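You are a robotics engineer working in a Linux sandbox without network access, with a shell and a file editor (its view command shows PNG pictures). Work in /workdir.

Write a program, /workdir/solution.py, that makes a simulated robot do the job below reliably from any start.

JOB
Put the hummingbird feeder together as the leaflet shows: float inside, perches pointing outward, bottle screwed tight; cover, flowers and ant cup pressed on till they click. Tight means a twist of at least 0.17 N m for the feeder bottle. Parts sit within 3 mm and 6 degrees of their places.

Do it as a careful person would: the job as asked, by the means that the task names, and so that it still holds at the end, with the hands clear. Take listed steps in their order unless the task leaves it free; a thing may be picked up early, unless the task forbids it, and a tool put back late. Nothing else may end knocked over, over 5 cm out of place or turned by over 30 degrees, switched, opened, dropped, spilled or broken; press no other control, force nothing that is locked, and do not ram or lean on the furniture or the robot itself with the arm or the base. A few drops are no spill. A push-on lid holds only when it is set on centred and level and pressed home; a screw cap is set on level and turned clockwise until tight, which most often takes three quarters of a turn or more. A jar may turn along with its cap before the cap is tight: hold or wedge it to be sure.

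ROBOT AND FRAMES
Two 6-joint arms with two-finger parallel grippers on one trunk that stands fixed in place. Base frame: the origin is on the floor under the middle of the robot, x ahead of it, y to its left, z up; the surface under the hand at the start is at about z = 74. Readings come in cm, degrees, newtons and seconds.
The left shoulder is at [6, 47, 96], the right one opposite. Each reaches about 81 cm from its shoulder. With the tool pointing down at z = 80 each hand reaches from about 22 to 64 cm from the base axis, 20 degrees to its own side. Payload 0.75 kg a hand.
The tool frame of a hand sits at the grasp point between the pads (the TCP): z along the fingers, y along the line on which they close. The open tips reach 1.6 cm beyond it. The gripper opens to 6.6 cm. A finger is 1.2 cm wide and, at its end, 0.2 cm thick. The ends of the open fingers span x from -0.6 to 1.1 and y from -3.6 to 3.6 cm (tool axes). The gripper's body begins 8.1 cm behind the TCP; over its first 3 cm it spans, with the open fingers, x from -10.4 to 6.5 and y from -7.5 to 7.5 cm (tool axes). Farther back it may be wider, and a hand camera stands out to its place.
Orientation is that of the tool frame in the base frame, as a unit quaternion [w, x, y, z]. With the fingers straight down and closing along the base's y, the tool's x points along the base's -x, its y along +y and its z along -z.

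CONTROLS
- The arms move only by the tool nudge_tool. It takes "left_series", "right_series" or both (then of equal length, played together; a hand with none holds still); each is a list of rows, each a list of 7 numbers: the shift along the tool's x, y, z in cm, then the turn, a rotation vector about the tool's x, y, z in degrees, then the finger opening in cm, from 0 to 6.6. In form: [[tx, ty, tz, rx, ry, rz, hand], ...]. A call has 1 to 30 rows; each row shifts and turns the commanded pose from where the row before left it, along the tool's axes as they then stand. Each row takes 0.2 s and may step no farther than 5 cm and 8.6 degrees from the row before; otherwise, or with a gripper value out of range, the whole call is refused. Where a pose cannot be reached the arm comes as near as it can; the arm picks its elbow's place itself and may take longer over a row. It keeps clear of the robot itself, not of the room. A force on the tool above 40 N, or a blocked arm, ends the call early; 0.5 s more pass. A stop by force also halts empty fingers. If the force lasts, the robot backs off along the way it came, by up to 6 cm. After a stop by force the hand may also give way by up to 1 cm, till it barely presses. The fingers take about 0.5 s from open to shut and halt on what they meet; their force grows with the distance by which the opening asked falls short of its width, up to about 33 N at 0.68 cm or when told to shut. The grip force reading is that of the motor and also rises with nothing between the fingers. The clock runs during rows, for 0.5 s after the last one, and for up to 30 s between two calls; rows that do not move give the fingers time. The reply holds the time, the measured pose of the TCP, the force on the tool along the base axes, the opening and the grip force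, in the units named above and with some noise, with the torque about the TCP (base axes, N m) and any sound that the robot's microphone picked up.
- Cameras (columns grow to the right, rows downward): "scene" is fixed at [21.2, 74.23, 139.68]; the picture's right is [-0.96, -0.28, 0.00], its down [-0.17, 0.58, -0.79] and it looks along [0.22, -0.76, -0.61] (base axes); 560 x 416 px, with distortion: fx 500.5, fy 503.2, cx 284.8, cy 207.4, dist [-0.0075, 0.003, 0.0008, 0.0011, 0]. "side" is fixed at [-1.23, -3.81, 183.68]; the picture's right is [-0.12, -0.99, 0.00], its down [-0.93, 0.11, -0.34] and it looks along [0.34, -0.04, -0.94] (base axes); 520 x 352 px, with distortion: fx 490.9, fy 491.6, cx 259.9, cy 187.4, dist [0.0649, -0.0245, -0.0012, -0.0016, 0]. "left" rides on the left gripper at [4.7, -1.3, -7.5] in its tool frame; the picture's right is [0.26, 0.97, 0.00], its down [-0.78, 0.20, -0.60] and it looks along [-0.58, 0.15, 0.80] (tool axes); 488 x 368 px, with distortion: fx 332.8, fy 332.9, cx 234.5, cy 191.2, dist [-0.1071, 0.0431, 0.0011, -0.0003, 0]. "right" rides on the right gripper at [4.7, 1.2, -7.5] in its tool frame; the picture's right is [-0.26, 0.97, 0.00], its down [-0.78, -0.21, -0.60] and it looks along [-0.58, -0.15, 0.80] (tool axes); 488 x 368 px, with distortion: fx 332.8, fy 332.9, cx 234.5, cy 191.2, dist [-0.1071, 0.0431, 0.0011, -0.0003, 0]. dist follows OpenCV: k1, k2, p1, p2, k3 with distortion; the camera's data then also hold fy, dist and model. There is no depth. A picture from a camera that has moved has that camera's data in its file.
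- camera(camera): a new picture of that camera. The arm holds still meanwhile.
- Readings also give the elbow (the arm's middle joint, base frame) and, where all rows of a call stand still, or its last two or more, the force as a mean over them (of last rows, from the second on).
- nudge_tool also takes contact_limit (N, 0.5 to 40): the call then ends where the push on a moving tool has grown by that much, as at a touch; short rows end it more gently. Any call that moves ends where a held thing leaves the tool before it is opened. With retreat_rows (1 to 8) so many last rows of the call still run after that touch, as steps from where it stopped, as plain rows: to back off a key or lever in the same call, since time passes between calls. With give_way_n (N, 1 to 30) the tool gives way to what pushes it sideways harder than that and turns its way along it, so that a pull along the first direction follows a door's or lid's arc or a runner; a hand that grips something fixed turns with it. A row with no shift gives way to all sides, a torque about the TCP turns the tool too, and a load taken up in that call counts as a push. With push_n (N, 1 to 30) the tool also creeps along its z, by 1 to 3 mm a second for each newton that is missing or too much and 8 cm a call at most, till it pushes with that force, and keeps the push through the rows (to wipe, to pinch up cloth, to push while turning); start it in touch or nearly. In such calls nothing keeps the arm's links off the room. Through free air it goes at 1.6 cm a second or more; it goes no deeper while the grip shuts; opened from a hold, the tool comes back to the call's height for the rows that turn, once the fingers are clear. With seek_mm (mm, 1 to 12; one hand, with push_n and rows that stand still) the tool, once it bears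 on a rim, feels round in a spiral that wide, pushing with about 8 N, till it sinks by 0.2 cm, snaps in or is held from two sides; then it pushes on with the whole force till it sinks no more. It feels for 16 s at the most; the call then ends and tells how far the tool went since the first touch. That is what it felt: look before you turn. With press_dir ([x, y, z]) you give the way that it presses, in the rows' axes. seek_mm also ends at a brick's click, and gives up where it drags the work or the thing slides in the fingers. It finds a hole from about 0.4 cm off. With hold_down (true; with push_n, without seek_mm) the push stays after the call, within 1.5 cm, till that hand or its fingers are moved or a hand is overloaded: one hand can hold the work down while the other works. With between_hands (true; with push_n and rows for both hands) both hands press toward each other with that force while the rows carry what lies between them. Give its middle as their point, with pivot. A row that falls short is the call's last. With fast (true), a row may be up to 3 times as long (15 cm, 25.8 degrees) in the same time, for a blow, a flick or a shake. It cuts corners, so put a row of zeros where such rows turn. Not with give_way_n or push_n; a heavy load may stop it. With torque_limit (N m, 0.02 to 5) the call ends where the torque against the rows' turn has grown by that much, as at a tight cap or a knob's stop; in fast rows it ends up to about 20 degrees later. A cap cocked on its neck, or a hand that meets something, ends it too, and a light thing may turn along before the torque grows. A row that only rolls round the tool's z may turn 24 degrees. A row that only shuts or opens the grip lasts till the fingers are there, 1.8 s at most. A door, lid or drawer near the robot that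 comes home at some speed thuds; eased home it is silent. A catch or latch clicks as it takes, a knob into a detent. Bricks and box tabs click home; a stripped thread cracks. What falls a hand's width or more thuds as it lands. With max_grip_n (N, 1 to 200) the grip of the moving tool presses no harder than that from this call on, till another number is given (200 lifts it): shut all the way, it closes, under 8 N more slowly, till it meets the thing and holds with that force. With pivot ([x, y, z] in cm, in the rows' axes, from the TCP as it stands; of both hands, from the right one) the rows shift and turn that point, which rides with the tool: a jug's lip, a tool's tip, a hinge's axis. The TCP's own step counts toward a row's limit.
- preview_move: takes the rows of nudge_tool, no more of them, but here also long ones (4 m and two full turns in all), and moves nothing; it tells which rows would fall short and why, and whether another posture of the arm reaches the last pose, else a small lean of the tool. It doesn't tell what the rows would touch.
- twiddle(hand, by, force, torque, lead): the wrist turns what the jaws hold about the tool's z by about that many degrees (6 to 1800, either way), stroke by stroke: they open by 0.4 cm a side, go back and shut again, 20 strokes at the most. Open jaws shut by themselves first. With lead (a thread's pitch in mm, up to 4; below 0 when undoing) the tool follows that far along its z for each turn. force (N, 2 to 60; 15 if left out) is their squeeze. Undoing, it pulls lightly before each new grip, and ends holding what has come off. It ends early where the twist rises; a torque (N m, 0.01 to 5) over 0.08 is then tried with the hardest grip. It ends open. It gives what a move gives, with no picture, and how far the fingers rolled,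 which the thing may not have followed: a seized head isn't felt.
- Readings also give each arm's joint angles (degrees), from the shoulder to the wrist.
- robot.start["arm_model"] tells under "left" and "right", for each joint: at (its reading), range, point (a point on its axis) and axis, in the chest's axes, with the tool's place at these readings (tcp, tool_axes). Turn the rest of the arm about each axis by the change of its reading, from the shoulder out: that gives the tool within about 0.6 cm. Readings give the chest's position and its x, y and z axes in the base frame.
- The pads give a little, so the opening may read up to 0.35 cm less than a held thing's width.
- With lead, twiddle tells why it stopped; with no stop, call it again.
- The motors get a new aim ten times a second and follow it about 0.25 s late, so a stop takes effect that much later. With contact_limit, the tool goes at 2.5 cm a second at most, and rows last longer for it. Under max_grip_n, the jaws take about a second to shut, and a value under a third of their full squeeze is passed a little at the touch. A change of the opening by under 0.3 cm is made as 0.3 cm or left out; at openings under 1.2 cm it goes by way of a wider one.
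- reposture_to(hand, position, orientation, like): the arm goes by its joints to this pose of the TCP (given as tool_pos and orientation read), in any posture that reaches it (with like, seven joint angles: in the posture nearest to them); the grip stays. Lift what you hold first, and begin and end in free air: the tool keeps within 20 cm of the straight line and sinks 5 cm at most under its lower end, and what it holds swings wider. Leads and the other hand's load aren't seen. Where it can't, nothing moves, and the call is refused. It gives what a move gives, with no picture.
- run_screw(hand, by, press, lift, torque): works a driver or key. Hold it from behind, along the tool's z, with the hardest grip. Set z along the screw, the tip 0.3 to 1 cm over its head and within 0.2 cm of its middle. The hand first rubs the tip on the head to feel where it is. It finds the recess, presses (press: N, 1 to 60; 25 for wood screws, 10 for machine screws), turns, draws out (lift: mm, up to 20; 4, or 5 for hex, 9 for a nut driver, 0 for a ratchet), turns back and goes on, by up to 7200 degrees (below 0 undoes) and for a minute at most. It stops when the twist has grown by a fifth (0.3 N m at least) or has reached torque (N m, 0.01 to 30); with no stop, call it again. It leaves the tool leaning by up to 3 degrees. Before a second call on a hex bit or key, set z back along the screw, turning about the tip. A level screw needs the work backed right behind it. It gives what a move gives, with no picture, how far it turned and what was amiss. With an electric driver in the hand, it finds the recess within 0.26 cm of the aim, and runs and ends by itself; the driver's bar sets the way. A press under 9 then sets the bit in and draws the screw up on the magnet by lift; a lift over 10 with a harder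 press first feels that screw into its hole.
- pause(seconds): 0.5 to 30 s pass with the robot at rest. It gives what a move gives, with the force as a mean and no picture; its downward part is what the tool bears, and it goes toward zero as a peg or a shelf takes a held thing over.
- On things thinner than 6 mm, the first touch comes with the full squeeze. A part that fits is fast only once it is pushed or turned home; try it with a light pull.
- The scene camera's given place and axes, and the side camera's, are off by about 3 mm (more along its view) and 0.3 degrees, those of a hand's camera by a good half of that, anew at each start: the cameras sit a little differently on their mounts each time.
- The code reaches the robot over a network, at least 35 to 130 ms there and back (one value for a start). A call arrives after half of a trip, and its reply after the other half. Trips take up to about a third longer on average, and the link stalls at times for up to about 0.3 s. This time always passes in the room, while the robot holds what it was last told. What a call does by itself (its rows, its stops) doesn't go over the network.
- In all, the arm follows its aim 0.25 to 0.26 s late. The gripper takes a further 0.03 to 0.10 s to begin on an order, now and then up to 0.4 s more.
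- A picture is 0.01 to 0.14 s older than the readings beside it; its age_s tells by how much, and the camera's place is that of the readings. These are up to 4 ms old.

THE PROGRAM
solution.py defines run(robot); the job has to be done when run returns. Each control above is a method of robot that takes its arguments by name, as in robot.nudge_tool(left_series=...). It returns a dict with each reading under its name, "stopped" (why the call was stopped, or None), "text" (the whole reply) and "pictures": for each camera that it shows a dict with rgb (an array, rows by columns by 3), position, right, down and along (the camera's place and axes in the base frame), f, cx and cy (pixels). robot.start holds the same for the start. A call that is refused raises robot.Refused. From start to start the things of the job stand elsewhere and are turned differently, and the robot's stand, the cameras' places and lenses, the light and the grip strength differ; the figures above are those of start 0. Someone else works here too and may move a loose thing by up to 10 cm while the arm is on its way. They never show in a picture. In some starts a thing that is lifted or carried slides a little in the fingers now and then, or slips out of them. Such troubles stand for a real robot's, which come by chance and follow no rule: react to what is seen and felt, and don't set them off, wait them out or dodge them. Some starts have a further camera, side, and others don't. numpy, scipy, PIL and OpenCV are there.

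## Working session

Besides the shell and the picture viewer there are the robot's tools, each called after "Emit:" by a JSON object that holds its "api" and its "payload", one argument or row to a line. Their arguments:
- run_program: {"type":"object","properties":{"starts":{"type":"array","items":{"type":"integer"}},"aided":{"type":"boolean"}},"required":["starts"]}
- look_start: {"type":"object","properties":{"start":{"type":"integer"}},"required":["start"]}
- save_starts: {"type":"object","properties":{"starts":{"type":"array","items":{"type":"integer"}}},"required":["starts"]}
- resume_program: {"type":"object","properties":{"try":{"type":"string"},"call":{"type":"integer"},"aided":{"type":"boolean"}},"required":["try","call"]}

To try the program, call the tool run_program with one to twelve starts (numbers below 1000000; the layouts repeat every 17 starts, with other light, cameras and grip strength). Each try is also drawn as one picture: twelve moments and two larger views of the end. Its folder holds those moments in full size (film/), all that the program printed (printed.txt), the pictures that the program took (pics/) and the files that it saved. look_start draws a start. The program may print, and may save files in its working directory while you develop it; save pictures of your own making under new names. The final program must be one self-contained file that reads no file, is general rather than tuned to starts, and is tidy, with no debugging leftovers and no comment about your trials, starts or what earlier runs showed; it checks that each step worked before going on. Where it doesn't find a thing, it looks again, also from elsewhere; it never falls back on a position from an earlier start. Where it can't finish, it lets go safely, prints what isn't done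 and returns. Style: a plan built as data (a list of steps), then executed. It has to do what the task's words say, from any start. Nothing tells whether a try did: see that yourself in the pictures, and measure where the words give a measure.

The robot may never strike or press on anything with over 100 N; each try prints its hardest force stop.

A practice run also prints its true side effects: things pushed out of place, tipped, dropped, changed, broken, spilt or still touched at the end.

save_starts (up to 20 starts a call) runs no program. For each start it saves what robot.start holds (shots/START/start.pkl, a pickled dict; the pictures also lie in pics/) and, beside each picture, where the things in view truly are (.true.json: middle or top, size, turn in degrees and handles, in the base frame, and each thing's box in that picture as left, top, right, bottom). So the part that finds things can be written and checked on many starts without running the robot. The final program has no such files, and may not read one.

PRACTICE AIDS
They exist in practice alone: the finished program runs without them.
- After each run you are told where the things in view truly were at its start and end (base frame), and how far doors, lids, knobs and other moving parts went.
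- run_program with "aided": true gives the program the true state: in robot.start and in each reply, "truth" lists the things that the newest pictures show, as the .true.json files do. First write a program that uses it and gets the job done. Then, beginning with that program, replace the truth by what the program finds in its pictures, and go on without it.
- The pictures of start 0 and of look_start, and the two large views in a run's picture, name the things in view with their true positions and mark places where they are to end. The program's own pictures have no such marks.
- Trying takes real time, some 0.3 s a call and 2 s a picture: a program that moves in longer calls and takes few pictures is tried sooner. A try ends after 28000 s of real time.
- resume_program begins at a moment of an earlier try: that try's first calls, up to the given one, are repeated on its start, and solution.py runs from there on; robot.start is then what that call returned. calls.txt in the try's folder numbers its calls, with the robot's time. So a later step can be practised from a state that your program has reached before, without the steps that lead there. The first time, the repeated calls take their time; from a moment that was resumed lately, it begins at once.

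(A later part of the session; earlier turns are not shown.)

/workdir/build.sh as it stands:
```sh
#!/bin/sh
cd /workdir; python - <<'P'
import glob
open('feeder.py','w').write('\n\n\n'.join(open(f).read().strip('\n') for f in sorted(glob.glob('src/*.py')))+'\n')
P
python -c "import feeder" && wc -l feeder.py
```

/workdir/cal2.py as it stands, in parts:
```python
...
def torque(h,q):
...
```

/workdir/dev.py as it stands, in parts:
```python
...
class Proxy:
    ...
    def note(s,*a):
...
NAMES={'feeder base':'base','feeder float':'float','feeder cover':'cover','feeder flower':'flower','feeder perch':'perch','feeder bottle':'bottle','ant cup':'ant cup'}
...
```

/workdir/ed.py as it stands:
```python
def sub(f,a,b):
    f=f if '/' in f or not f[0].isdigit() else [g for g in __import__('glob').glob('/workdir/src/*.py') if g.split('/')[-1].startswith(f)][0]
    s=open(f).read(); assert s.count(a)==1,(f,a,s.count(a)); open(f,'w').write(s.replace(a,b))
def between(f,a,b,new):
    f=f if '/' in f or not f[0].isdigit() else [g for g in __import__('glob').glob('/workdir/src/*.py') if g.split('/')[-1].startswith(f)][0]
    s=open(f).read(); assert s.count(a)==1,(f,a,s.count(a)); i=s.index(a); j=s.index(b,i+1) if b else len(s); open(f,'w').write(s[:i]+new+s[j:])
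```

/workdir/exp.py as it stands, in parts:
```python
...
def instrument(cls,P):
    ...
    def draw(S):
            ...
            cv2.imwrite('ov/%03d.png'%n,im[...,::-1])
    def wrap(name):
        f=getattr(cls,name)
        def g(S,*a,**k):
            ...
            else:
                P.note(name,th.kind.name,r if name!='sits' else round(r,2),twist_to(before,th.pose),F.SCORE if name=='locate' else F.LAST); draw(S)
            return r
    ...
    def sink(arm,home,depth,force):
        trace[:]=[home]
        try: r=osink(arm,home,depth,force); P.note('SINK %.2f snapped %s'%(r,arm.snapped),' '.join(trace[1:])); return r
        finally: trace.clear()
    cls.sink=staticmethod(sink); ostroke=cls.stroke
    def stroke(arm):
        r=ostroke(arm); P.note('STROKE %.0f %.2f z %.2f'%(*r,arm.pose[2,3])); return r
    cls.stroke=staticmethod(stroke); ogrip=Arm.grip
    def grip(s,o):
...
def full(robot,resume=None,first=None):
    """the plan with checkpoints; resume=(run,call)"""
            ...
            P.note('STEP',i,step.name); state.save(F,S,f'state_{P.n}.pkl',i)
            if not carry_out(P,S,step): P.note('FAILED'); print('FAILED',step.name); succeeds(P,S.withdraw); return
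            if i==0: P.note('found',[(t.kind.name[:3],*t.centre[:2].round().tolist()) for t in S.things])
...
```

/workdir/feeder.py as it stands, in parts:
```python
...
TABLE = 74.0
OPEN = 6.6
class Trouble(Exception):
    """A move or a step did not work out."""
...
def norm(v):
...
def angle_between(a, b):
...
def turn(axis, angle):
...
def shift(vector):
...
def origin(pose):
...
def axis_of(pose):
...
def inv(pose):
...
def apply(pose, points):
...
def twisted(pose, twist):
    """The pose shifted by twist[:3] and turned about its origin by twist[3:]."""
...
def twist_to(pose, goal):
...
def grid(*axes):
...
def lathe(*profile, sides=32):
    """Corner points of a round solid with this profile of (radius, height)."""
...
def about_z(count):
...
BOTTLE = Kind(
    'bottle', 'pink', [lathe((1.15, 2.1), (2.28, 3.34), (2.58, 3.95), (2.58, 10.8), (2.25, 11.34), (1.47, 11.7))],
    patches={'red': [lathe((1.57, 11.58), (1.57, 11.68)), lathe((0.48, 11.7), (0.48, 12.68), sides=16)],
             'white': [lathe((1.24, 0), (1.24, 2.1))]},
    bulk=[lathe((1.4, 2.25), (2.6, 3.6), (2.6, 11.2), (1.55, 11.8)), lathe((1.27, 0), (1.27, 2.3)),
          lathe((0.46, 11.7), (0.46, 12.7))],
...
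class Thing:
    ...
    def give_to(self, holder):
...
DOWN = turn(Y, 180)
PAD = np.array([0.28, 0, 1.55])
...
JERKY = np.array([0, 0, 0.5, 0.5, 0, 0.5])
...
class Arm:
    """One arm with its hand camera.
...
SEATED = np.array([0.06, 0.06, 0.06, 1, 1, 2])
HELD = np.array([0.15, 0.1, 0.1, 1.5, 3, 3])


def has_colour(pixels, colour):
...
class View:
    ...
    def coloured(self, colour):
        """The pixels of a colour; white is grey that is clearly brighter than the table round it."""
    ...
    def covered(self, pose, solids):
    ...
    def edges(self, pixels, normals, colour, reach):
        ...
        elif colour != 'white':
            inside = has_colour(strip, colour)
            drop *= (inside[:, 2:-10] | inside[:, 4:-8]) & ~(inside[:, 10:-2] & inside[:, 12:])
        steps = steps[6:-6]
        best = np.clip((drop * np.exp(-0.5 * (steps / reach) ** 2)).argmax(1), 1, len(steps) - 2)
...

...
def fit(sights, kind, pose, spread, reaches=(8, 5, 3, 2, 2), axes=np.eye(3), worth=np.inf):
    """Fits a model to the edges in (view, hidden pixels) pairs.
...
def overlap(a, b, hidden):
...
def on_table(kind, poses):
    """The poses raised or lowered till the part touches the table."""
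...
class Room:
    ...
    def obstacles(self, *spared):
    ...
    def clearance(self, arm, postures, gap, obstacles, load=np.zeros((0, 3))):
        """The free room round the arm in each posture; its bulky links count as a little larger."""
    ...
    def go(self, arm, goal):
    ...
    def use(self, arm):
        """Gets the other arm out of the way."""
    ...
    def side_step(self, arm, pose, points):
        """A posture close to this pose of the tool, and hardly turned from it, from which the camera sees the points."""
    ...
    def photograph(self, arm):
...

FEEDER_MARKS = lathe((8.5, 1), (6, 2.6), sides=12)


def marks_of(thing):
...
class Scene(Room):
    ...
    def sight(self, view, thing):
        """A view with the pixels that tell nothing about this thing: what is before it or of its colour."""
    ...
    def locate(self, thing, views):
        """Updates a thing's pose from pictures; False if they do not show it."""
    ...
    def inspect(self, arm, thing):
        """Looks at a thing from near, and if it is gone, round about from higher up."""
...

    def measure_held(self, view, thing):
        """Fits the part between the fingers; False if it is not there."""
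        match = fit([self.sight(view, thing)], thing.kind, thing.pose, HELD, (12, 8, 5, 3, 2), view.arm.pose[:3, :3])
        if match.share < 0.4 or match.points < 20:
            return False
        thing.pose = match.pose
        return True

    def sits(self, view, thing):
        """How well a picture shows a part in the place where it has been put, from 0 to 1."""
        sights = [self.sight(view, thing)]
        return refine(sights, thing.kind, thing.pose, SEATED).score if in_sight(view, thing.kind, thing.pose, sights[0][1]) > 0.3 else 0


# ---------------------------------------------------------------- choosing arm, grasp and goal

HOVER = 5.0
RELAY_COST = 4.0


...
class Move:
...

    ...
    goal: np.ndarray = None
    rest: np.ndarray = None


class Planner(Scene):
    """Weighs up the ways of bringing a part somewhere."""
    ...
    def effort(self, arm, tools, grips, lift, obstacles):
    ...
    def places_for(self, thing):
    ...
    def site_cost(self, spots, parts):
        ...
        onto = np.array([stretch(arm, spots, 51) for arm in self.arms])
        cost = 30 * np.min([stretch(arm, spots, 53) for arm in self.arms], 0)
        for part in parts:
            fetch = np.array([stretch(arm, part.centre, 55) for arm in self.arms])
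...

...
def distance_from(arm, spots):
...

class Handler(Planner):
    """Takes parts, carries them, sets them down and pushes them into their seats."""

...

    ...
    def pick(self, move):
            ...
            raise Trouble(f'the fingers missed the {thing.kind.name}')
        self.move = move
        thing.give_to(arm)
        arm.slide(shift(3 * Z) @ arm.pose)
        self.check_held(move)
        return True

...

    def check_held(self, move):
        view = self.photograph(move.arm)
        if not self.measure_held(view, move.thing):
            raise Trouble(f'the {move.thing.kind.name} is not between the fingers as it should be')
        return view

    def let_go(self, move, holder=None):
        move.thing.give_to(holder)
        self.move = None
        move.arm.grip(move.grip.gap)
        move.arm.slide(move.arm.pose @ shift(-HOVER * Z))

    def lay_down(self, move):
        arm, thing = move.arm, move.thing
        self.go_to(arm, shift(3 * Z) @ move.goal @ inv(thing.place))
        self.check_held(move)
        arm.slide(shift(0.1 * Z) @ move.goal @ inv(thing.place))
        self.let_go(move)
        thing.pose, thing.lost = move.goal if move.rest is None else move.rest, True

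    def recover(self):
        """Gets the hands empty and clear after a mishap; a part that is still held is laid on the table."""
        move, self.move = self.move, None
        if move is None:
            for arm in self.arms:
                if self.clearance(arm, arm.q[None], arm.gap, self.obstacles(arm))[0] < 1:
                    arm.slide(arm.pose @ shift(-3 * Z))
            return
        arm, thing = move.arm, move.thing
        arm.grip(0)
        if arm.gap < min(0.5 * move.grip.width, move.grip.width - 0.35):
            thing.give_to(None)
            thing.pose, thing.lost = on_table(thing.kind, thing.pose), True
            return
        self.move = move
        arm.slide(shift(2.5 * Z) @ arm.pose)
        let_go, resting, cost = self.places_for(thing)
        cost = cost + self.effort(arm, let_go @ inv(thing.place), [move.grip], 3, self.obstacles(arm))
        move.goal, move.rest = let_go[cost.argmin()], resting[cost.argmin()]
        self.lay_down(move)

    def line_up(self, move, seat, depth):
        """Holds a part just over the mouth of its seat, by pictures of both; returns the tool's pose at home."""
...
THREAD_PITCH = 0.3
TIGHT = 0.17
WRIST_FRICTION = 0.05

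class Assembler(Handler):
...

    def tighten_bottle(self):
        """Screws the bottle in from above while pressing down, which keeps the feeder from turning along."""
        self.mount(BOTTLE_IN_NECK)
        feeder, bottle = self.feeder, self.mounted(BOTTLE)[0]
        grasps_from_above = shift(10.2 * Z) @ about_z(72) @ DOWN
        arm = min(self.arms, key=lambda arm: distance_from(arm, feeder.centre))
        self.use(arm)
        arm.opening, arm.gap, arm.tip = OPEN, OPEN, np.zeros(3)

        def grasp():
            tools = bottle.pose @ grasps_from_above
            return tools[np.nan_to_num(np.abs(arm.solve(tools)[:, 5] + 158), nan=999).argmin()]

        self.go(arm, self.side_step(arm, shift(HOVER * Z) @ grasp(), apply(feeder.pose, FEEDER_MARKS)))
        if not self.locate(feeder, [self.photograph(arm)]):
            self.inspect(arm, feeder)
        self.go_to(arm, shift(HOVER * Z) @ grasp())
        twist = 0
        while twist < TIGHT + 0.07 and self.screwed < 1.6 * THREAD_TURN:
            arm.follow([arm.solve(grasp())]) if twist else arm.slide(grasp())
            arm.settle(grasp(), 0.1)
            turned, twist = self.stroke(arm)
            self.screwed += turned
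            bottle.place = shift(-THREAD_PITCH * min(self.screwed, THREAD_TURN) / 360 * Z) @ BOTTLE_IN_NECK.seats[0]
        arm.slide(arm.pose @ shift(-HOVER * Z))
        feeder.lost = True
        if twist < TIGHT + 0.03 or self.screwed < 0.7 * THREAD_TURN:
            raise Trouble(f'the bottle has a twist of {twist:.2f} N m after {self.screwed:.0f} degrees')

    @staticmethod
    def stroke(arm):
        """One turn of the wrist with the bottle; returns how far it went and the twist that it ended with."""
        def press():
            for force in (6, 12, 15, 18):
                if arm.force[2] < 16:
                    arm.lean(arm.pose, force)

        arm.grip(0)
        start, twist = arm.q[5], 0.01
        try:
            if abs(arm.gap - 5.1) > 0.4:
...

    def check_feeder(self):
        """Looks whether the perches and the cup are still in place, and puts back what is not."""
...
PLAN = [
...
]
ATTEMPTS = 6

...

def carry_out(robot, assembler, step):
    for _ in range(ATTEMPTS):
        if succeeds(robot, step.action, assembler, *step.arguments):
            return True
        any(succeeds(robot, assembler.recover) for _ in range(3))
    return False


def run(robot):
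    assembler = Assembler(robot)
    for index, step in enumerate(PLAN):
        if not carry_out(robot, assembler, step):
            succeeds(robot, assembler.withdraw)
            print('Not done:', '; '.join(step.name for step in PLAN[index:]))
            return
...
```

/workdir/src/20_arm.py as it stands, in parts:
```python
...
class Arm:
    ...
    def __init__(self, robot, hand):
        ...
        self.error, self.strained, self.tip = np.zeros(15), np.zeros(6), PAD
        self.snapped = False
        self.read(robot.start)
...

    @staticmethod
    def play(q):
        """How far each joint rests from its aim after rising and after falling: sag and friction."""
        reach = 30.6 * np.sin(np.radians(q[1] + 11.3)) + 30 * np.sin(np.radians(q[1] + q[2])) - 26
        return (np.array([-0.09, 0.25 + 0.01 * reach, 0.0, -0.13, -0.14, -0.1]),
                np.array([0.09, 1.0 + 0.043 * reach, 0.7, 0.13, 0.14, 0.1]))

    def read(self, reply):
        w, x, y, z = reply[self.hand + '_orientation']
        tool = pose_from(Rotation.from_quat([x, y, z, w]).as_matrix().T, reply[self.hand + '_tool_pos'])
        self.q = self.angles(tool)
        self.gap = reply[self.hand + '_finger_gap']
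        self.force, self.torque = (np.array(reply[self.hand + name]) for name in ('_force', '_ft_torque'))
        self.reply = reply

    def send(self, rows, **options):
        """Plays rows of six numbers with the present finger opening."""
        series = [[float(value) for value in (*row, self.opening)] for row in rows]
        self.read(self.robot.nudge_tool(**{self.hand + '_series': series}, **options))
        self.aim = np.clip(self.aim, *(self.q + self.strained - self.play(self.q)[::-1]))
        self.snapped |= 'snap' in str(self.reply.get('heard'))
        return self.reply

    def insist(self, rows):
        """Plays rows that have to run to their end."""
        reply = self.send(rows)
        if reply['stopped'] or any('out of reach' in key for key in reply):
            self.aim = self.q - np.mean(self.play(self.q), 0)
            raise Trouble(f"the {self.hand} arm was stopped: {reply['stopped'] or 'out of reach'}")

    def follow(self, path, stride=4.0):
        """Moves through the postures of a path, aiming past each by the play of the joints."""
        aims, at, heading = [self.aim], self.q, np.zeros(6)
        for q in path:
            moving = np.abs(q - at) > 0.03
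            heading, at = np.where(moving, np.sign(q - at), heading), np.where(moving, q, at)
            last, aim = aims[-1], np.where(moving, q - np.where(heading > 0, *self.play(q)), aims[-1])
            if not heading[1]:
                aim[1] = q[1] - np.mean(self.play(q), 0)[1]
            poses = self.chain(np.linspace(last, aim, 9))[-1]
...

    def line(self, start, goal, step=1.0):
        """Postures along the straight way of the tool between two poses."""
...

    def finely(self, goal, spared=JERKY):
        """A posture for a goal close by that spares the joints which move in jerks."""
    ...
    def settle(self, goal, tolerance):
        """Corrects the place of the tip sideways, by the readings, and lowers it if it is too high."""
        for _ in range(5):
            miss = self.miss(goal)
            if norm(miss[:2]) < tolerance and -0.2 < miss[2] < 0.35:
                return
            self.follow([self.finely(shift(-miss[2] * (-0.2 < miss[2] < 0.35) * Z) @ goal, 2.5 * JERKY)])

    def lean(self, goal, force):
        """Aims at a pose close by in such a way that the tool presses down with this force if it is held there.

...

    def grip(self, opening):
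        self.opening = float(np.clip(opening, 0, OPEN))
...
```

```bash
cd /workdir; cut -d']' -f2- runs/018_start1/log.txt
```

```text
 POSE 41 0 [0.34 1.38]
 slid miss [-0.29 -0.07  0.33] tilt 0.5 q-cmd [0.3  0.09 0.4  0.44] q-aim [0.09 0.34 0.25 0.14]
 wait miss [-0.28 -0.08  0.31] tilt 0.6 q-cmd [0.34 0.15 0.36 0.45] q-aim [0.09 0.4  0.2  0.14]
   settle miss [ 0.16 -0.05  0.31] tilt 0.9 q-cmd [-0.14  0.66  0.3   0.15] q-aim [-0.09  0.89  0.15  0.14]
   settle miss [-0.14  0.03  0.3 ] tilt 0.2 q-cmd [-0.05  0.63  0.32  0.18] q-aim [-0.09  0.86  0.17 -0.14]
   settle miss [-0.06  0.05  0.3 ] tilt 0.4 q-cmd [0.17 0.6  0.36 0.55] q-aim [0.09 0.84 0.21 0.14]
   settle miss [0.09 0.01 0.3 ] tilt 0.7 q-cmd [0.25 0.64 0.33 0.37] q-aim [0.09 0.88 0.18 0.14]
   settle miss [0.06 0.01 0.3 ] tilt 0.6 q-cmd [0.23 0.65 0.29 0.  ] q-aim [ 0.07  0.89  0.14 -0.14]
   lean miss [-0.05  0.03 -0.06] tilt 0.4 q-cmd [ 0.21  0.26  0.43 -0.02] q-aim [ 0.06  0.5   0.27 -0.16]
   lean miss [-0.12 -0.02 -0.4 ] tilt 0.1 q-cmd [0.22 0.36 0.33 0.54] q-aim [0.06 0.6  0.17 0.4 ]
   lean miss [-0.06 -0.02 -0.69] tilt 0.3 q-cmd [-0.03  0.19  0.39  0.23] q-aim [-0.18  0.43  0.23  0.1 ]
   lean miss [ 0.   -0.02 -0.95] tilt 0.3 q-cmd [0.12 0.18 0.36 0.23] q-aim [-0.03  0.42  0.2   0.1 ]
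   lean miss [-0.05 -0.02 -1.27] tilt 0.1 q-cmd [0.07 0.28 0.33 0.29] q-aim [-0.08  0.53  0.16  0.16]
   lean miss [ 0.08 -0.02 -1.52] tilt 0.4 q-cmd [-0.    0.11  0.4  -0.1 ] q-aim [-0.14  0.35  0.24 -0.22]
 POSE 51 0 [0.44 1.81]
 slid miss [-0.06  0.17  0.6 ] tilt 0.1 q-cmd [ 0.    0.38 -0.13  0.64] q-aim [-0.09  0.44  0.    0.14]
 wait miss [-0.09  0.17  0.52] tilt 0.1 q-cmd [ 0.    0.42 -0.03  0.49] q-aim [-0.09  0.49  0.11 -0.01]
   settle miss [0.08 0.08 0.49] tilt 0.9 q-cmd [0.29 1.09 0.   0.36] q-aim [0.09 1.15 0.14 0.14]
   settle miss [-0.12 -0.07  0.42] tilt 0.7 q-cmd [0.15 1.05 0.2  0.02] q-aim [ 0.09  1.11  0.34 -0.14]
   settle miss [-0.03  0.03  0.42] tilt 0.8 q-cmd [-0.09  1.1   0.14  0.44] q-aim [-0.09  1.16  0.29  0.14]
   lean miss [-0.11 -0.06  0.17] tilt 0.5 q-cmd [ 0.15  0.05  1.26 -0.55] q-aim [ 0.15  0.11  1.4  -0.84]
   lean miss [-0.09 -0.   -0.15] tilt 0.4 q-cmd [-0.13  0.29  0.98 -0.28] q-aim [-0.12  0.35  1.11 -0.57]
   lean miss [ 0.05  0.06 -0.35] tilt 0.6 q-cmd [-0.03  0.34  0.6   0.27] q-aim [-0.02  0.4   0.73 -0.03]
   lean miss [ 0.13  0.04 -0.54] tilt 0.6 q-cmd [0.13 0.44 0.38 0.38] q-aim [0.14 0.5  0.51 0.08]
   lean miss [ 0.16  0.04 -0.64] tilt 0.8 q-cmd [ 0.16  0.12  0.59 -0.39] q-aim [ 0.17  0.18  0.72 -0.69]
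   lean miss [ 0.08  0.03 -0.8 ] tilt 0.5 q-cmd [0.09 0.31 0.55 0.02] q-aim [ 0.1   0.38  0.68 -0.27]
 POSE 57 0 [0.5  2.08]
 slid miss [0.02 0.01 0.64] tilt 0.3 q-cmd [0.05 0.19 0.55 0.03] q-aim [0.08 0.5  0.   0.14]
 wait miss [-0.01  0.    0.58] tilt 0.4 q-cmd [0.03 0.28 0.5  0.1 ] q-aim [0.06 0.59 0.   0.14]
   settle miss [-0.04 -0.    0.55] tilt 0.6 q-cmd [-0.22  0.93  0.67 -0.04] q-aim [-0.09  1.23  0.17  0.14]
   lean miss [-0.02 -0.03  0.26] tilt 0.2 q-cmd [-0.18  0.38  0.47  0.18] q-aim [-0.04  0.68 -0.03  0.37]
   lean miss [-0.04 -0.02 -0.08] tilt 0.2 q-cmd [-0.26  0.25  0.66 -0.23] q-aim [-0.12  0.56  0.16 -0.05]
   lean miss [-0.15  0.02 -0.48] tilt 0.5 q-cmd [-0.2   0.42  0.62  0.2 ] q-aim [-0.06  0.72  0.12  0.39]
   lean miss [-0.09  0.01 -0.84] tilt 0.5 q-cmd [-0.22  0.43  0.48  0.22] q-aim [-0.07  0.73 -0.03  0.41]
   lean miss [-0.12  0.02 -1.21] tilt 0.5 q-cmd [-0.21  0.28  0.67 -0.09] q-aim [-0.06  0.58  0.17  0.1 ]
   lean miss [-0.19  0.04 -1.55] tilt 0.7 q-cmd [-0.21  0.34  0.66  0.33] q-aim [-0.06  0.64  0.16  0.52]
 POSE 62 0 [0.55 2.29]
 slid miss [-0.09 -0.09  0.39] tilt 0.2 q-cmd [ 0.14  0.17  0.98 -0.34] q-aim [0.09 0.55 0.   0.14]
 wait miss [-0.11 -0.12  0.29] tilt 0.2 q-cmd [ 0.14  0.33  0.87 -0.25] q-aim [0.09 0.71 0.   0.14]
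   settle miss [-0.14 -0.2   0.26] tilt 0.5 q-cmd [-0.2   1.06  0.9   0.03] q-aim [-0.09  1.43  0.04  0.14]
   settle miss [0.   0.03 0.27] tilt 0.8 q-cmd [-0.18  1.03  0.92  0.01] q-aim [-0.09  1.39  0.07  0.14]
   lean miss [0.17 0.09 0.04] tilt 0.8 q-cmd [-0.12  0.18  1.58 -0.72] q-aim [-0.03  0.58  0.67 -0.55]
   lean miss [ 0.13  0.09 -0.12] tilt 1.0 q-cmd [ 0.12  0.12  1.55 -0.55] q-aim [ 0.22  0.51  0.63 -0.38]
   lean miss [ 0.16  0.07 -0.39] tilt 0.8 q-cmd [0.07 0.59 0.77 0.01] q-aim [ 0.17  0.99 -0.15  0.19]
   lean miss [ 0.2   0.09 -0.88] tilt 0.7 q-cmd [0.05 0.44 0.31 0.08] q-aim [ 0.16  0.84 -0.61  0.26]
   lean miss [ 0.12  0.08 -1.33] tilt 0.8 q-cmd [0.09 0.6  0.21 0.29] q-aim [ 0.19  1.01 -0.72  0.48]
   lean miss [ 0.16  0.12 -1.75] tilt 0.8 q-cmd [0.07 0.51 0.25 0.2 ] q-aim [ 0.18  0.92 -0.69  0.39]
 POSE 66 -30 [0.49 2.03]
 slid miss [0.08 0.01 0.62] tilt 0.3 q-cmd [-0.17  0.37  0.27  0.32] q-aim [-0.09  0.49  0.    0.14]
 wait miss [ 0.02 -0.01  0.53] tilt 0.2 q-cmd [-0.19  0.4   0.36  0.3 ] q-aim [-0.09  0.52  0.09  0.13]
   settle miss [ 0.04 -0.12  0.53] tilt 0.6 q-cmd [-0.33  0.35  0.53 -0.12] q-aim [-0.09  0.49  0.26  0.14]
   settle miss [-0.18  0.03  0.34] tilt 0.1 q-cmd [-0.22  1.18  0.55  0.05] q-aim [-0.09  1.33  0.27 -0.14]
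   settle miss [0.03 0.02 0.31] tilt 0.8 q-cmd [-0.02  0.31  0.88 -0.35] q-aim [0.09 0.49 0.58 0.14]
   lean miss [-0.27  0.04 -0.14] tilt 0.3 q-cmd [ 0.02  0.22  1.58 -0.81] q-aim [ 0.13  0.4   1.28 -0.32]
   lean miss [-0.19  0.02 -0.51] tilt 0.6 q-cmd [0.01 0.36 1.02 0.12] q-aim [0.12 0.53 0.73 0.6 ]
   lean miss [-0.27  0.04 -0.98] tilt 0.8 q-cmd [0.01 0.45 0.93 0.38] q-aim [0.12 0.62 0.65 0.87]
   lean miss [-0.25  0.03 -1.45] tilt 0.7 q-cmd [0.02 0.43 0.99 0.15] q-aim [0.14 0.59 0.72 0.63]
   lean miss [-0.21  0.06 -1.83] tilt 0.7 q-cmd [0.05 0.43 0.81 0.45] q-aim [0.16 0.58 0.55 0.93]
   lean miss [-0.16  0.04 -2.23] tilt 0.4 q-cmd [ 0.08  0.41  0.91 -0.16] q-aim [0.19 0.57 0.66 0.31]
 POSE 50 25 [0.51 2.13]
 slid miss [-0.11 -0.09  0.62] tilt 0.1 q-cmd [-0.2   0.38  0.23  0.14] q-aim [-0.09  0.51  0.    0.14]
 wait miss [-0.15 -0.08  0.46] tilt 0.3 q-cmd [-0.24  0.67  0.1   0.22] q-aim [-0.09  0.8   0.    0.14]
   settle miss [-0.08 -0.04  0.36] tilt 0.7 q-cmd [-0.15  1.07  0.28  0.23] q-aim [-0.09  1.2   0.18  0.14]
   settle miss [0.04 0.02 0.3 ] tilt 1.0 q-cmd [-0.06  1.19  0.29  0.11] q-aim [-0.09  1.32  0.19  0.14]
   lean miss [ 0.02  0.04 -0.07] tilt 0.5 q-cmd [-0.05  0.5   0.86 -0.46] q-aim [-0.07  0.63  0.76 -0.42]
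   lean miss [ 0.27 -0.06 -0.38] tilt 0.7 q-cmd [ 0.03  0.59  0.41 -0.18] q-aim [ 0.01  0.72  0.31 -0.15]
   lean miss [ 0.08 -0.1  -0.57] tilt 0.5 q-cmd [-0.18  0.16  0.66 -0.58] q-aim [-0.2   0.29  0.57 -0.55]
   lean miss [-0.03 -0.11 -0.88] tilt 0.6 q-cmd [-0.2   0.54  0.61  0.15] q-aim [-0.22  0.67  0.51  0.18]
   lean miss [ 0.02 -0.09 -1.16] tilt 0.5 q-cmd [-0.23  0.44  0.59  0.01] q-aim [-0.25  0.57  0.49  0.05]
   lean miss [ 0.02 -0.07 -1.5 ] tilt 0.5 q-cmd [-0.17  0.5   0.6  -0.08] q-aim [-0.19  0.63  0.5  -0.05]
```

```bash
cd /workdir; grep -h "EXP" runs/017_start11/log.txt | cut -c1-150 | awk 'NR<=4 || NR%3==0' | head -24; cat > /tmp/p.py <<'E'
from ed import *
# shaded edges
sub('30','''            inside = has_colour(strip, colour)
            drop *= (inside[:, 2:-10] | inside[:, 4:-8]) & ~(inside[:, 10:-2] & inside[:, 12:])''','''            inside = has_colour(strip, colour)
            shaded = inside | (strip.max(-1) < 12)
            drop *= (shaded[:, 2:-10] | shaded[:, 4:-8]) & ~(inside[:, 10:-2] & inside[:, 12:])''')
sub('30','''HELD = np.array([0.15, 0.1, 0.1, 1.5, 3, 3])
''','''HELD = np.array([0.1, 0.1, 0.1, 1.5, 1.5, 2])
SLID = np.array([0.4, 0.1, 0.4, 2, 6, 2])
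''')
between('60','''    def measure_held(''','''    def sits(''','''    def measure_held(self, view, thing):
        """Fits the part between the fingers: as it was or, if that suits the picture badly, as it may have slid."""
        kind, tool, (_, hidden) = thing.kind, view.arm.pose, self.sight(view, thing)
        match = fit([(view, hidden)], kind, thing.pose, HELD, (8, 5, 3, 2), tool[:3, :3], worth=25)
        if match.share < 0.85:
            poses = tool @ SLIDES @ thing.place
            overlaps = [overlap(view.covered(pose, kind.solids), view.coloured(kind.colour), hidden) for pose in poses]
            slid = max((fit([(view, hidden)], kind, pose, SLID, (14, 9, 5, 3, 2), tool[:3, :3], worth=50)
                        for pose in (thing.pose, *poses[np.argsort(overlaps)[-2:]])), key=lambda match: match.share)
            if slid.share > max(match.share + 0.15, 0.6) and slid.points > 1.1 * match.points:
                match = slid
        if match.share > 0.35 and match.points >= 15:
            thing.pose = match.pose
        return match

''')
sub('60','''FEEDER_MARKS = lathe((8.5, 1), (6, 2.6), sides=12)
''','''FEEDER_MARKS = lathe((8.5, 1), (6, 2.6), sides=12)
SLIDES = twisted(shift(PAD), grid((-0.8, -0.4, 0, 0.4, 0.8), [0], (-0.4, 0, 0.4, 0.8), [0], (-30, -12, 0, 12, 30), [0])) @ shift(-PAD)
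''')
# arm
sub('20','self.snapped = False','self.snaps = 0')
sub('20','''        self.snapped |= 'snap' in str(self.reply.get('heard'))
''','''        self.snaps += str(self.reply.get('heard')).count('snap') - str(self.reply.get('heard')).count('pop')
''')
between('20','''    def line(self''','''    def finely(''','''    def line(self, goal):
        """Postures along the straight way of the tool to a pose."""
        travel = twist_to(self.pose, goal)
        count = int(max(norm(travel[:3]), norm(travel[3:]) / 4)) + 1
        return self.solve(twisted(self.pose, np.outer(np.arange(1, count + 1) / count, travel)))

    def slide(self, goal):
        path = self.line(goal)
        if np.isnan(path).any():
            raise Trouble(f'the {self.hand} arm cannot reach that far')
        self.follow(path)

    def retreat(self, goal):
        """Slides toward a pose as far as the arm reaches."""
        path = self.line(goal)
        if np.isfinite(path[0, 0]):
            self.follow(path[np.isfinite(path[:, 0]).cumprod() > 0])

''')
sub('20','''        """Corrects the place of the tip sideways, by the readings, and lowers it if it is too high."""''','''        """Corrects the place of the tip by the readings: sideways to this tolerance, in height only roughly."""''')
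between('20','''            miss = self.miss(goal)
            if norm(miss[:2]) < tol''','''    def lean(''','''            miss = self.miss(goal)
            level = -0.2 < miss[2] < 0.35
            if level and norm(miss[:2]) < tolerance:
                return
            self.follow([self.finely(shift(-miss[2] * level * Z) @ goal, 2.5 * JERKY)])

''')
sub('20','''    def grip(self, opening):''','''    def press(self, force):
        """Presses down where the tool is, building the force up in steps."""
        for share in (0.4, 0.8, 1):
            self.lean(self.pose, share * force)

    def grip(self, opening):''')
# planner
sub('70','''        cost = 30 * np.min([stretch(arm, spots, 53) for arm in self.arms], 0)
''','''        above = shift(spots * [1, 1, 0] + (TABLE + OVER_BOTTLE + 1) * Z) @ DOWN
        cost = np.min([30 * stretch(arm, spots, 53) + 50 * np.isnan(arm.solve(above @ about_z(2)[:, None])[..., 0]).all(0)
                       for arm in self.arms], 0)
''')
sub('70','''RELAY_COST = 4.0
''','''OVER_BOTTLE = 19.0
RELAY_COST = 4.0
''')
sub('70','''    rest: np.ndarray = None

''','''    rest: np.ndarray = None
    source: np.ndarray = None

''')
# skills
sub('80','''        self.move = move
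        thing.give_to(arm)
        arm.slide(shift(3 * Z) @ arm.pose)
''','''        self.move, move.source = move, thing.pose
        thing.give_to(arm)
        arm.retreat(shift(3 * Z) @ arm.pose)
''')
between('80','''    def check_held(''','''    def line_up(''','''    def check_held(self, move):
        """Makes sure that the part is still in the hand and measures how it lies there; returns the picture."""
        if not self.holds(move):
            raise Trouble(f'the {move.thing.kind.name} is not between the fingers as it should be')
        view = self.photograph(move.arm)
        self.measure_held(view, move.thing)
        return view

    def let_go(self, move, holder=None):
        move.thing.give_to(holder)
        self.move = None
        move.arm.grip(move.grip.gap)
        move.arm.retreat(move.arm.pose @ shift(-HOVER * Z))

    def lay_down(self, move):
        arm, thing = move.arm, move.thing
        self.go_to(arm, shift(3 * Z) @ move.goal @ inv(thing.place))
        self.measure_held(self.photograph(arm), thing)
        arm.slide(shift(0.1 * Z) @ move.goal @ inv(thing.place))
        thing.lost = True
        self.let_go(move)
        thing.pose = move.goal if move.rest is None else move.rest

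    def put_aside(self, move):
        """Lays a part that could not be brought to its goal on a free spot close by, or back where it was."""
        arm, thing = move.arm, move.thing
        arm.retreat(shift(2.5 * Z) @ arm.pose)
        let_go, resting, cost = self.places_for(thing)
        let_go, resting = (np.concatenate([poses, [move.source]]) for poses in (let_go, resting))
        cost = np.r_[cost + norm(origin(let_go[:-1]) - thing.centre) / 8 + self.random.uniform(0, 1, len(cost)), 8]
        cost += np.minimum(self.effort(arm, let_go @ inv(thing.place), [move.grip], 3, self.obstacles(arm)), 99)
        move.goal, move.rest = let_go[cost.argmin()], resting[cost.argmin()]
        self.lay_down(move)

    def recover(self):
        """Gets the hands empty and clear after a mishap."""
        move = self.move
        if move:
            move.arm.grip(0)
            if move.arm.gap > min(0.5 * move.grip.width, 0.15):
                self.put_aside(move)
            else:
                move.thing.give_to(None)
                move.thing.pose, move.thing.lost, self.move = on_table(move.thing.kind, move.thing.pose), True, None
        for arm in self.arms:
            if self.clearance(arm, arm.q[None], arm.gap, self.obstacles(arm))[0] < 0.5:
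                arm.retreat(arm.pose @ shift(-3 * Z))

''')
between('80','''    @staticmethod
    def sink(''',None,'''    @staticmethod
    def sink(arm, home, depth, force):
        """Lowers the held part into its seat; returns how high it still is.

        On the rim it feels round for the mouth; inside, it presses harder and harder where it sticks.
        """
        arm.settle(shift((depth + 0.5) * Z) @ home, 0.06)
        height, push, spiral, aside, arm.snaps = -arm.miss(home)[2], 0, list(SPIRAL), np.zeros(3), 0
        for _ in range(50):
            inside = height < depth - 0.4
            arm.lean(shift(aside + (height - (0.4 if inside and height > 0.6 else 0.22)) * Z) @ home, push)
            progress, height = height + arm.miss(home)[2], -arm.miss(home)[2]
            if arm.snaps > 0 or height < (-0.5 if force else 0.15):
                break
            if progress > 0.06:
                continue
            if inside and arm.force[2] < max(force, 5) and push < 36:
                push += 3.5 if arm.force[2] > 5 else 1.5
            elif not inside and push < 1.5:
                push = 1.5
            elif not inside and spiral:
                aside = spiral.pop(0)
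            else:
                break
        arm.lean(arm.pose, 0)
        return height

    def insert(self, move, seat, joint):
        """Puts the held part into its seat and lets go; after a miss it is lined up anew."""
        arm = move.arm
        for _ in range(5):
            height = self.sink(arm, self.line_up(move, seat, joint.depth), joint.depth, joint.force)
            if arm.snaps > 0 if joint.clicks else abs(height) < 0.45:
                self.let_go(move, self.feeder)
                move.thing.place = seat
                return
            arm.retreat(shift((joint.depth + 2 - height) * Z) @ arm.pose)
        raise Trouble(f'the {move.thing.kind.name} does not go home')
''')
sub('80','''class Handler(Planner):''','''SPIRAL = turn(Z, 137.5 * np.arange(12))[:, :3, 0] * np.linspace(0.12, 0.34, 12)[:, None]


class Handler(Planner):''')
between('90','''    def tighten_bottle(''','''    def check_feeder(''','''    def tighten_bottle(self):
        """Screws the bottle in from above while pressing down, which keeps the feeder from turning along."""
        feeder, bottle = self.feeder, self.mounted(BOTTLE)[0]
        arm = min(self.arms, key=lambda arm: distance_from(arm, feeder.centre))
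        self.use(arm)
        arm.opening, arm.gap, arm.tip = OPEN, OPEN, np.zeros(3)

        def wound_back(height):
            tools = feeder.pose @ shift(height * Z) @ about_z(72) @ DOWN
            return tools[np.nan_to_num(np.abs(arm.solve(tools)[:, 5] + 158), nan=999).argmin()]

        self.go(arm, self.side_step(arm, wound_back(OVER_BOTTLE), apply(feeder.pose, FEEDER_MARKS)))
        if not self.locate(feeder, [self.photograph(arm)]):
            self.inspect(arm, feeder)
        self.go_to(arm, wound_back(OVER_BOTTLE))
        arm.slide(wound_back(LOW_ON_BOTTLE))
        for _ in range(6):
            arm.follow([arm.solve(wound_back(LOW_ON_BOTTLE))])
            self.locate(feeder, [self.photograph(arm)])
            arm.settle(wound_back(LOW_ON_BOTTLE), 0.1)
            turned, twist = self.stroke(arm)
            self.screwed += turned
            bottle.place = shift(-THREAD_PITCH * min(self.screwed, THREAD_TURN) / 360 * Z) @ BOTTLE_IN_NECK.seats[0]
            if twist > AMPLY_TIGHT:
                break
        arm.retreat(shift((OVER_BOTTLE - LOW_ON_BOTTLE) * Z) @ arm.pose)
        feeder.lost = True
        if twist < AMPLY_TIGHT or self.screwed < 0.6 * THREAD_TURN:
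            raise Trouble(f'the bottle has a twist of {twist:.2f} N m after {self.screwed:.0f} degrees')

    def stroke(self, arm):
        """One turn of the wrist with the bottle; returns how far it went and the twist that it ended with."""
        arm.grip(0)
        start, twist, arm.snaps = arm.q[5], 0, 0
        try:
            if abs(arm.gap - 5.1) > 0.4:
                raise Trouble('the fingers missed the bottle')
            arm.press(10)
            if arm.send(np.tile([0, 0, 0, 0, 0, 12], (int((135 - start) / 12), 1)), torque_limit=0.12)['stopped']:
                arm.aim = arm.q - arm.play(arm.q)[0]
                twist = self.last_twist(arm)
            for force in range(16, 36, 4):
                if arm.snaps < 0:
                    arm.lean(arm.pose, force)
            arm.lean(arm.pose, 0)
        finally:
            arm.grip(OPEN)
        return arm.q[5] - start, twist

    @staticmethod
    def last_twist(arm):
        """Turns on in small steps, pressing ever harder, till the bottle is tight or the wrist is at its end."""
        twist = 0
        for force in (12, 15, 18, 21):
            arm.press(force)
            for _ in range(7):
                if twist > AMPLY_TIGHT or arm.q[5] > 160:
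                    return twist
                arm.insist([[0, 0, 0, 0, 0, 4]])
                first = arm.torque[2]
                arm.send(np.zeros((1, 6)))
                twist = min(first, arm.torque[2]) - WRIST_FRICTION
        return twist

''')
sub('90','''TIGHT = 0.17
''','''AMPLY_TIGHT = 0.17 + 0.06
LOW_ON_BOTTLE = 9.6
''')
between('90','''def carry_out(''',None,'''def carry_out(robot, assembler, step):
    return any(succeeds(robot, assembler.recover) and succeeds(robot, step.action, assembler, *step.arguments)
               for _ in range(ATTEMPTS))


def run(robot):
    assembler = Assembler(robot)
    for index, step in enumerate(PLAN):
        if not carry_out(robot, assembler, step):
            carry_out(robot, assembler, PLAN[-1])
            print('Not done:', '; '.join(step.name for step in PLAN[index:]))
            return
    print('The feeder is assembled.')
''')
sub('90','ATTEMPTS = 6','ATTEMPTS = 8')
E
python /tmp/p.py; ./build.sh
```

```text
[168 t=266 cpu=22] EXP at F [ 0.1 -0.5  0.6] T [0.06 0.03 0.04] p [ 0.05 -0.31  9.11] tilt 0.2 q6 -156 gap 6.58  
[169 t=268 cpu=22] EXP gripped F [ 1.3 -2.4  3.7] T [0.01 0.23 0.02] p [ 0.06 -0.33  9.09] tilt 0.3 q6 -156 gap 5.04  
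[172 t=271 cpu=22] EXP pressed 9 F [ 0.7 -0.2 11.2] T [ 0.15  0.27 -0.02] p [ 0.07 -0.33  9.08] tilt 0.3 q6 -156 gap 5.04  
[173 t=272 cpu=22] EXP roll F [-2.4  3.7  8.8] T [-0.05  0.05  0.03] p [-0.13 -0.36  9.02] tilt 0.0 q6 -109 gap 5.04  
[175 t=275 cpu=22] EXP roll F [0.5 1.5 9.3] T [-0.17  0.24  0.06] p [ 0.14 -0.24  8.97] tilt 0.2 q6 -13 gap 5.03  
[178 t=279 cpu=22] EXP roll F [ 1.3 -3.4 10. ] T [0.59 0.14 0.09] p [-0.14 -0.51  8.82] tilt 0.3 q6 131 gap 5.04  
[191 t=302 cpu=22] EXP pressed 12 F [-0.1  2.5 14.1] T [-0.05  0.02  0.02] p [ 0.05 -0.17  9.67] tilt 0.3 q6 -158 gap 5.04  
[194 t=307 cpu=22] EXP roll F [-2.7  3.4 12.9] T [ 0.45 -0.53  0.06] p [-0.05 -0.04  9.55] tilt 0.7 q6 -15 gap 5.04  
[197 t=311 cpu=22] EXP roll F [ 0.4 -0.1  9.7] T [ 0.37 -0.09  0.04] p [ 0.11 -0.09  9.41] tilt 0.2 q6 129 gap 5.04  
[212 t=338 cpu=23] EXP pressed 15 F [-2.9  5.2 18.7] T [-0.22  0.02  0.02] p [ 0.18 -0.19  9.1 ] tilt 0.2 q6 -158 gap 5.04  
[215 t=342 cpu=23] EXP roll F [-2.   3.5 19.9] T [-0.09  0.14  0.02] p [ 0.13 -0.09  8.98] tilt 0.6 q6 -15 gap 5.04  
[218 t=347 cpu=23] EXP roll F [ 2.1 -1.4 17.1] T [0.   0.07 0.05] p [ 0.35 -0.18  8.86] tilt 0.3 q6 129 gap 5.04  
1923 feeder.py
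```

```bash
cd /workdir; cat > /tmp/p.py <<'E'
from ed import *
f='/workdir/exp.py'
sub(f,"""                P.note(name,th.kind.name,r if name!='sits' else round(r,2),twist_to(before,th.pose),F.SCORE if name=='locate' else F.LAST); draw(S)""",
"""                P.note(name,th.kind.name,r if name=='locate' else round(r,2) if name=='sits' else '%.2f/%d'%(r.share,r.points),twist_to(before,th.pose),F.SCORE if name=='locate' else F.LAST if name=='sits' else '',err(th)); draw(S)""")
sub(f,"""    def wrap(name):""","""    def err(th):
        name={'feeder':'base'}.get(th.kind.name,th.kind.name); ts=[t for t in P.truth or [] if NAMES.get(t['name'])==name]
        if not ts: return ''
        c=apply(th.pose,np.array({'perch':[1.4,0,-.75],'bottle':[0,0,6.35],'ant cup':[0,0,1.9],'base':[0,0,1.3]}.get(name,th.kind.looks.centre)))[0]
        t=min(ts,key=lambda t:norm(c-t['centre'])); return 'ERR %s tilt %.0f/%s'%((c-t['centre']).round(1),angle_between(axis_of(th.pose),Z),t['tilt'])
    def wrap(name):""")
sub(f,"arm.snapped","arm.snaps")
sub(f,"""    def stroke(arm):
        r=ostroke(arm); P.note('STROKE %.0f %.2f z %.2f'%(*r,arm.pose[2,3])); return r
    cls.stroke=staticmethod(stroke); ogrip=Arm.grip""","""    def stroke(S,arm):
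        r=ostroke(S,arm); P.note('STROKE %.0f %.2f z %.2f'%(*r,arm.pose[2,3])); return r
    cls.stroke=stroke; ogrip=Arm.grip""")
sub(f,"""P.note('FAILED'); print('FAILED',step.name); succeeds(P,S.withdraw); return""","""P.note('FAILED'); print('FAILED',step.name); carry_out(P,S,PLAN[-1]); return""")
E
python /tmp/p.py; cat > solution.py <<'E'
import sys; sys.path.insert(0,'/workdir')
from exp import *
def run(robot): full(robot)
E
cp solution.py scratch/dev_solution.py
python - <<'E'
from rv import *
S,_=state.restore(F,Assembler,None,sorted(glob.glob('runs/016_start6/state_*.pkl'))[2])
print(S.site_cost(np.array([[40,-5,74.],[40,0,74],[50,-10,74],[52,-14,74]]),[]), [distance_from(a,np.array([[40,-5,74.],[40,0,74],[50,-10,74],[52,-14,74]])) for a in S.arms])
E
```

```text
[ 0.65 65.05 12.09  7.83] [array([62.13, 58.01, 72.01, 76.4 ]), array([54.04, 58.01, 57.49, 56.61])]
```

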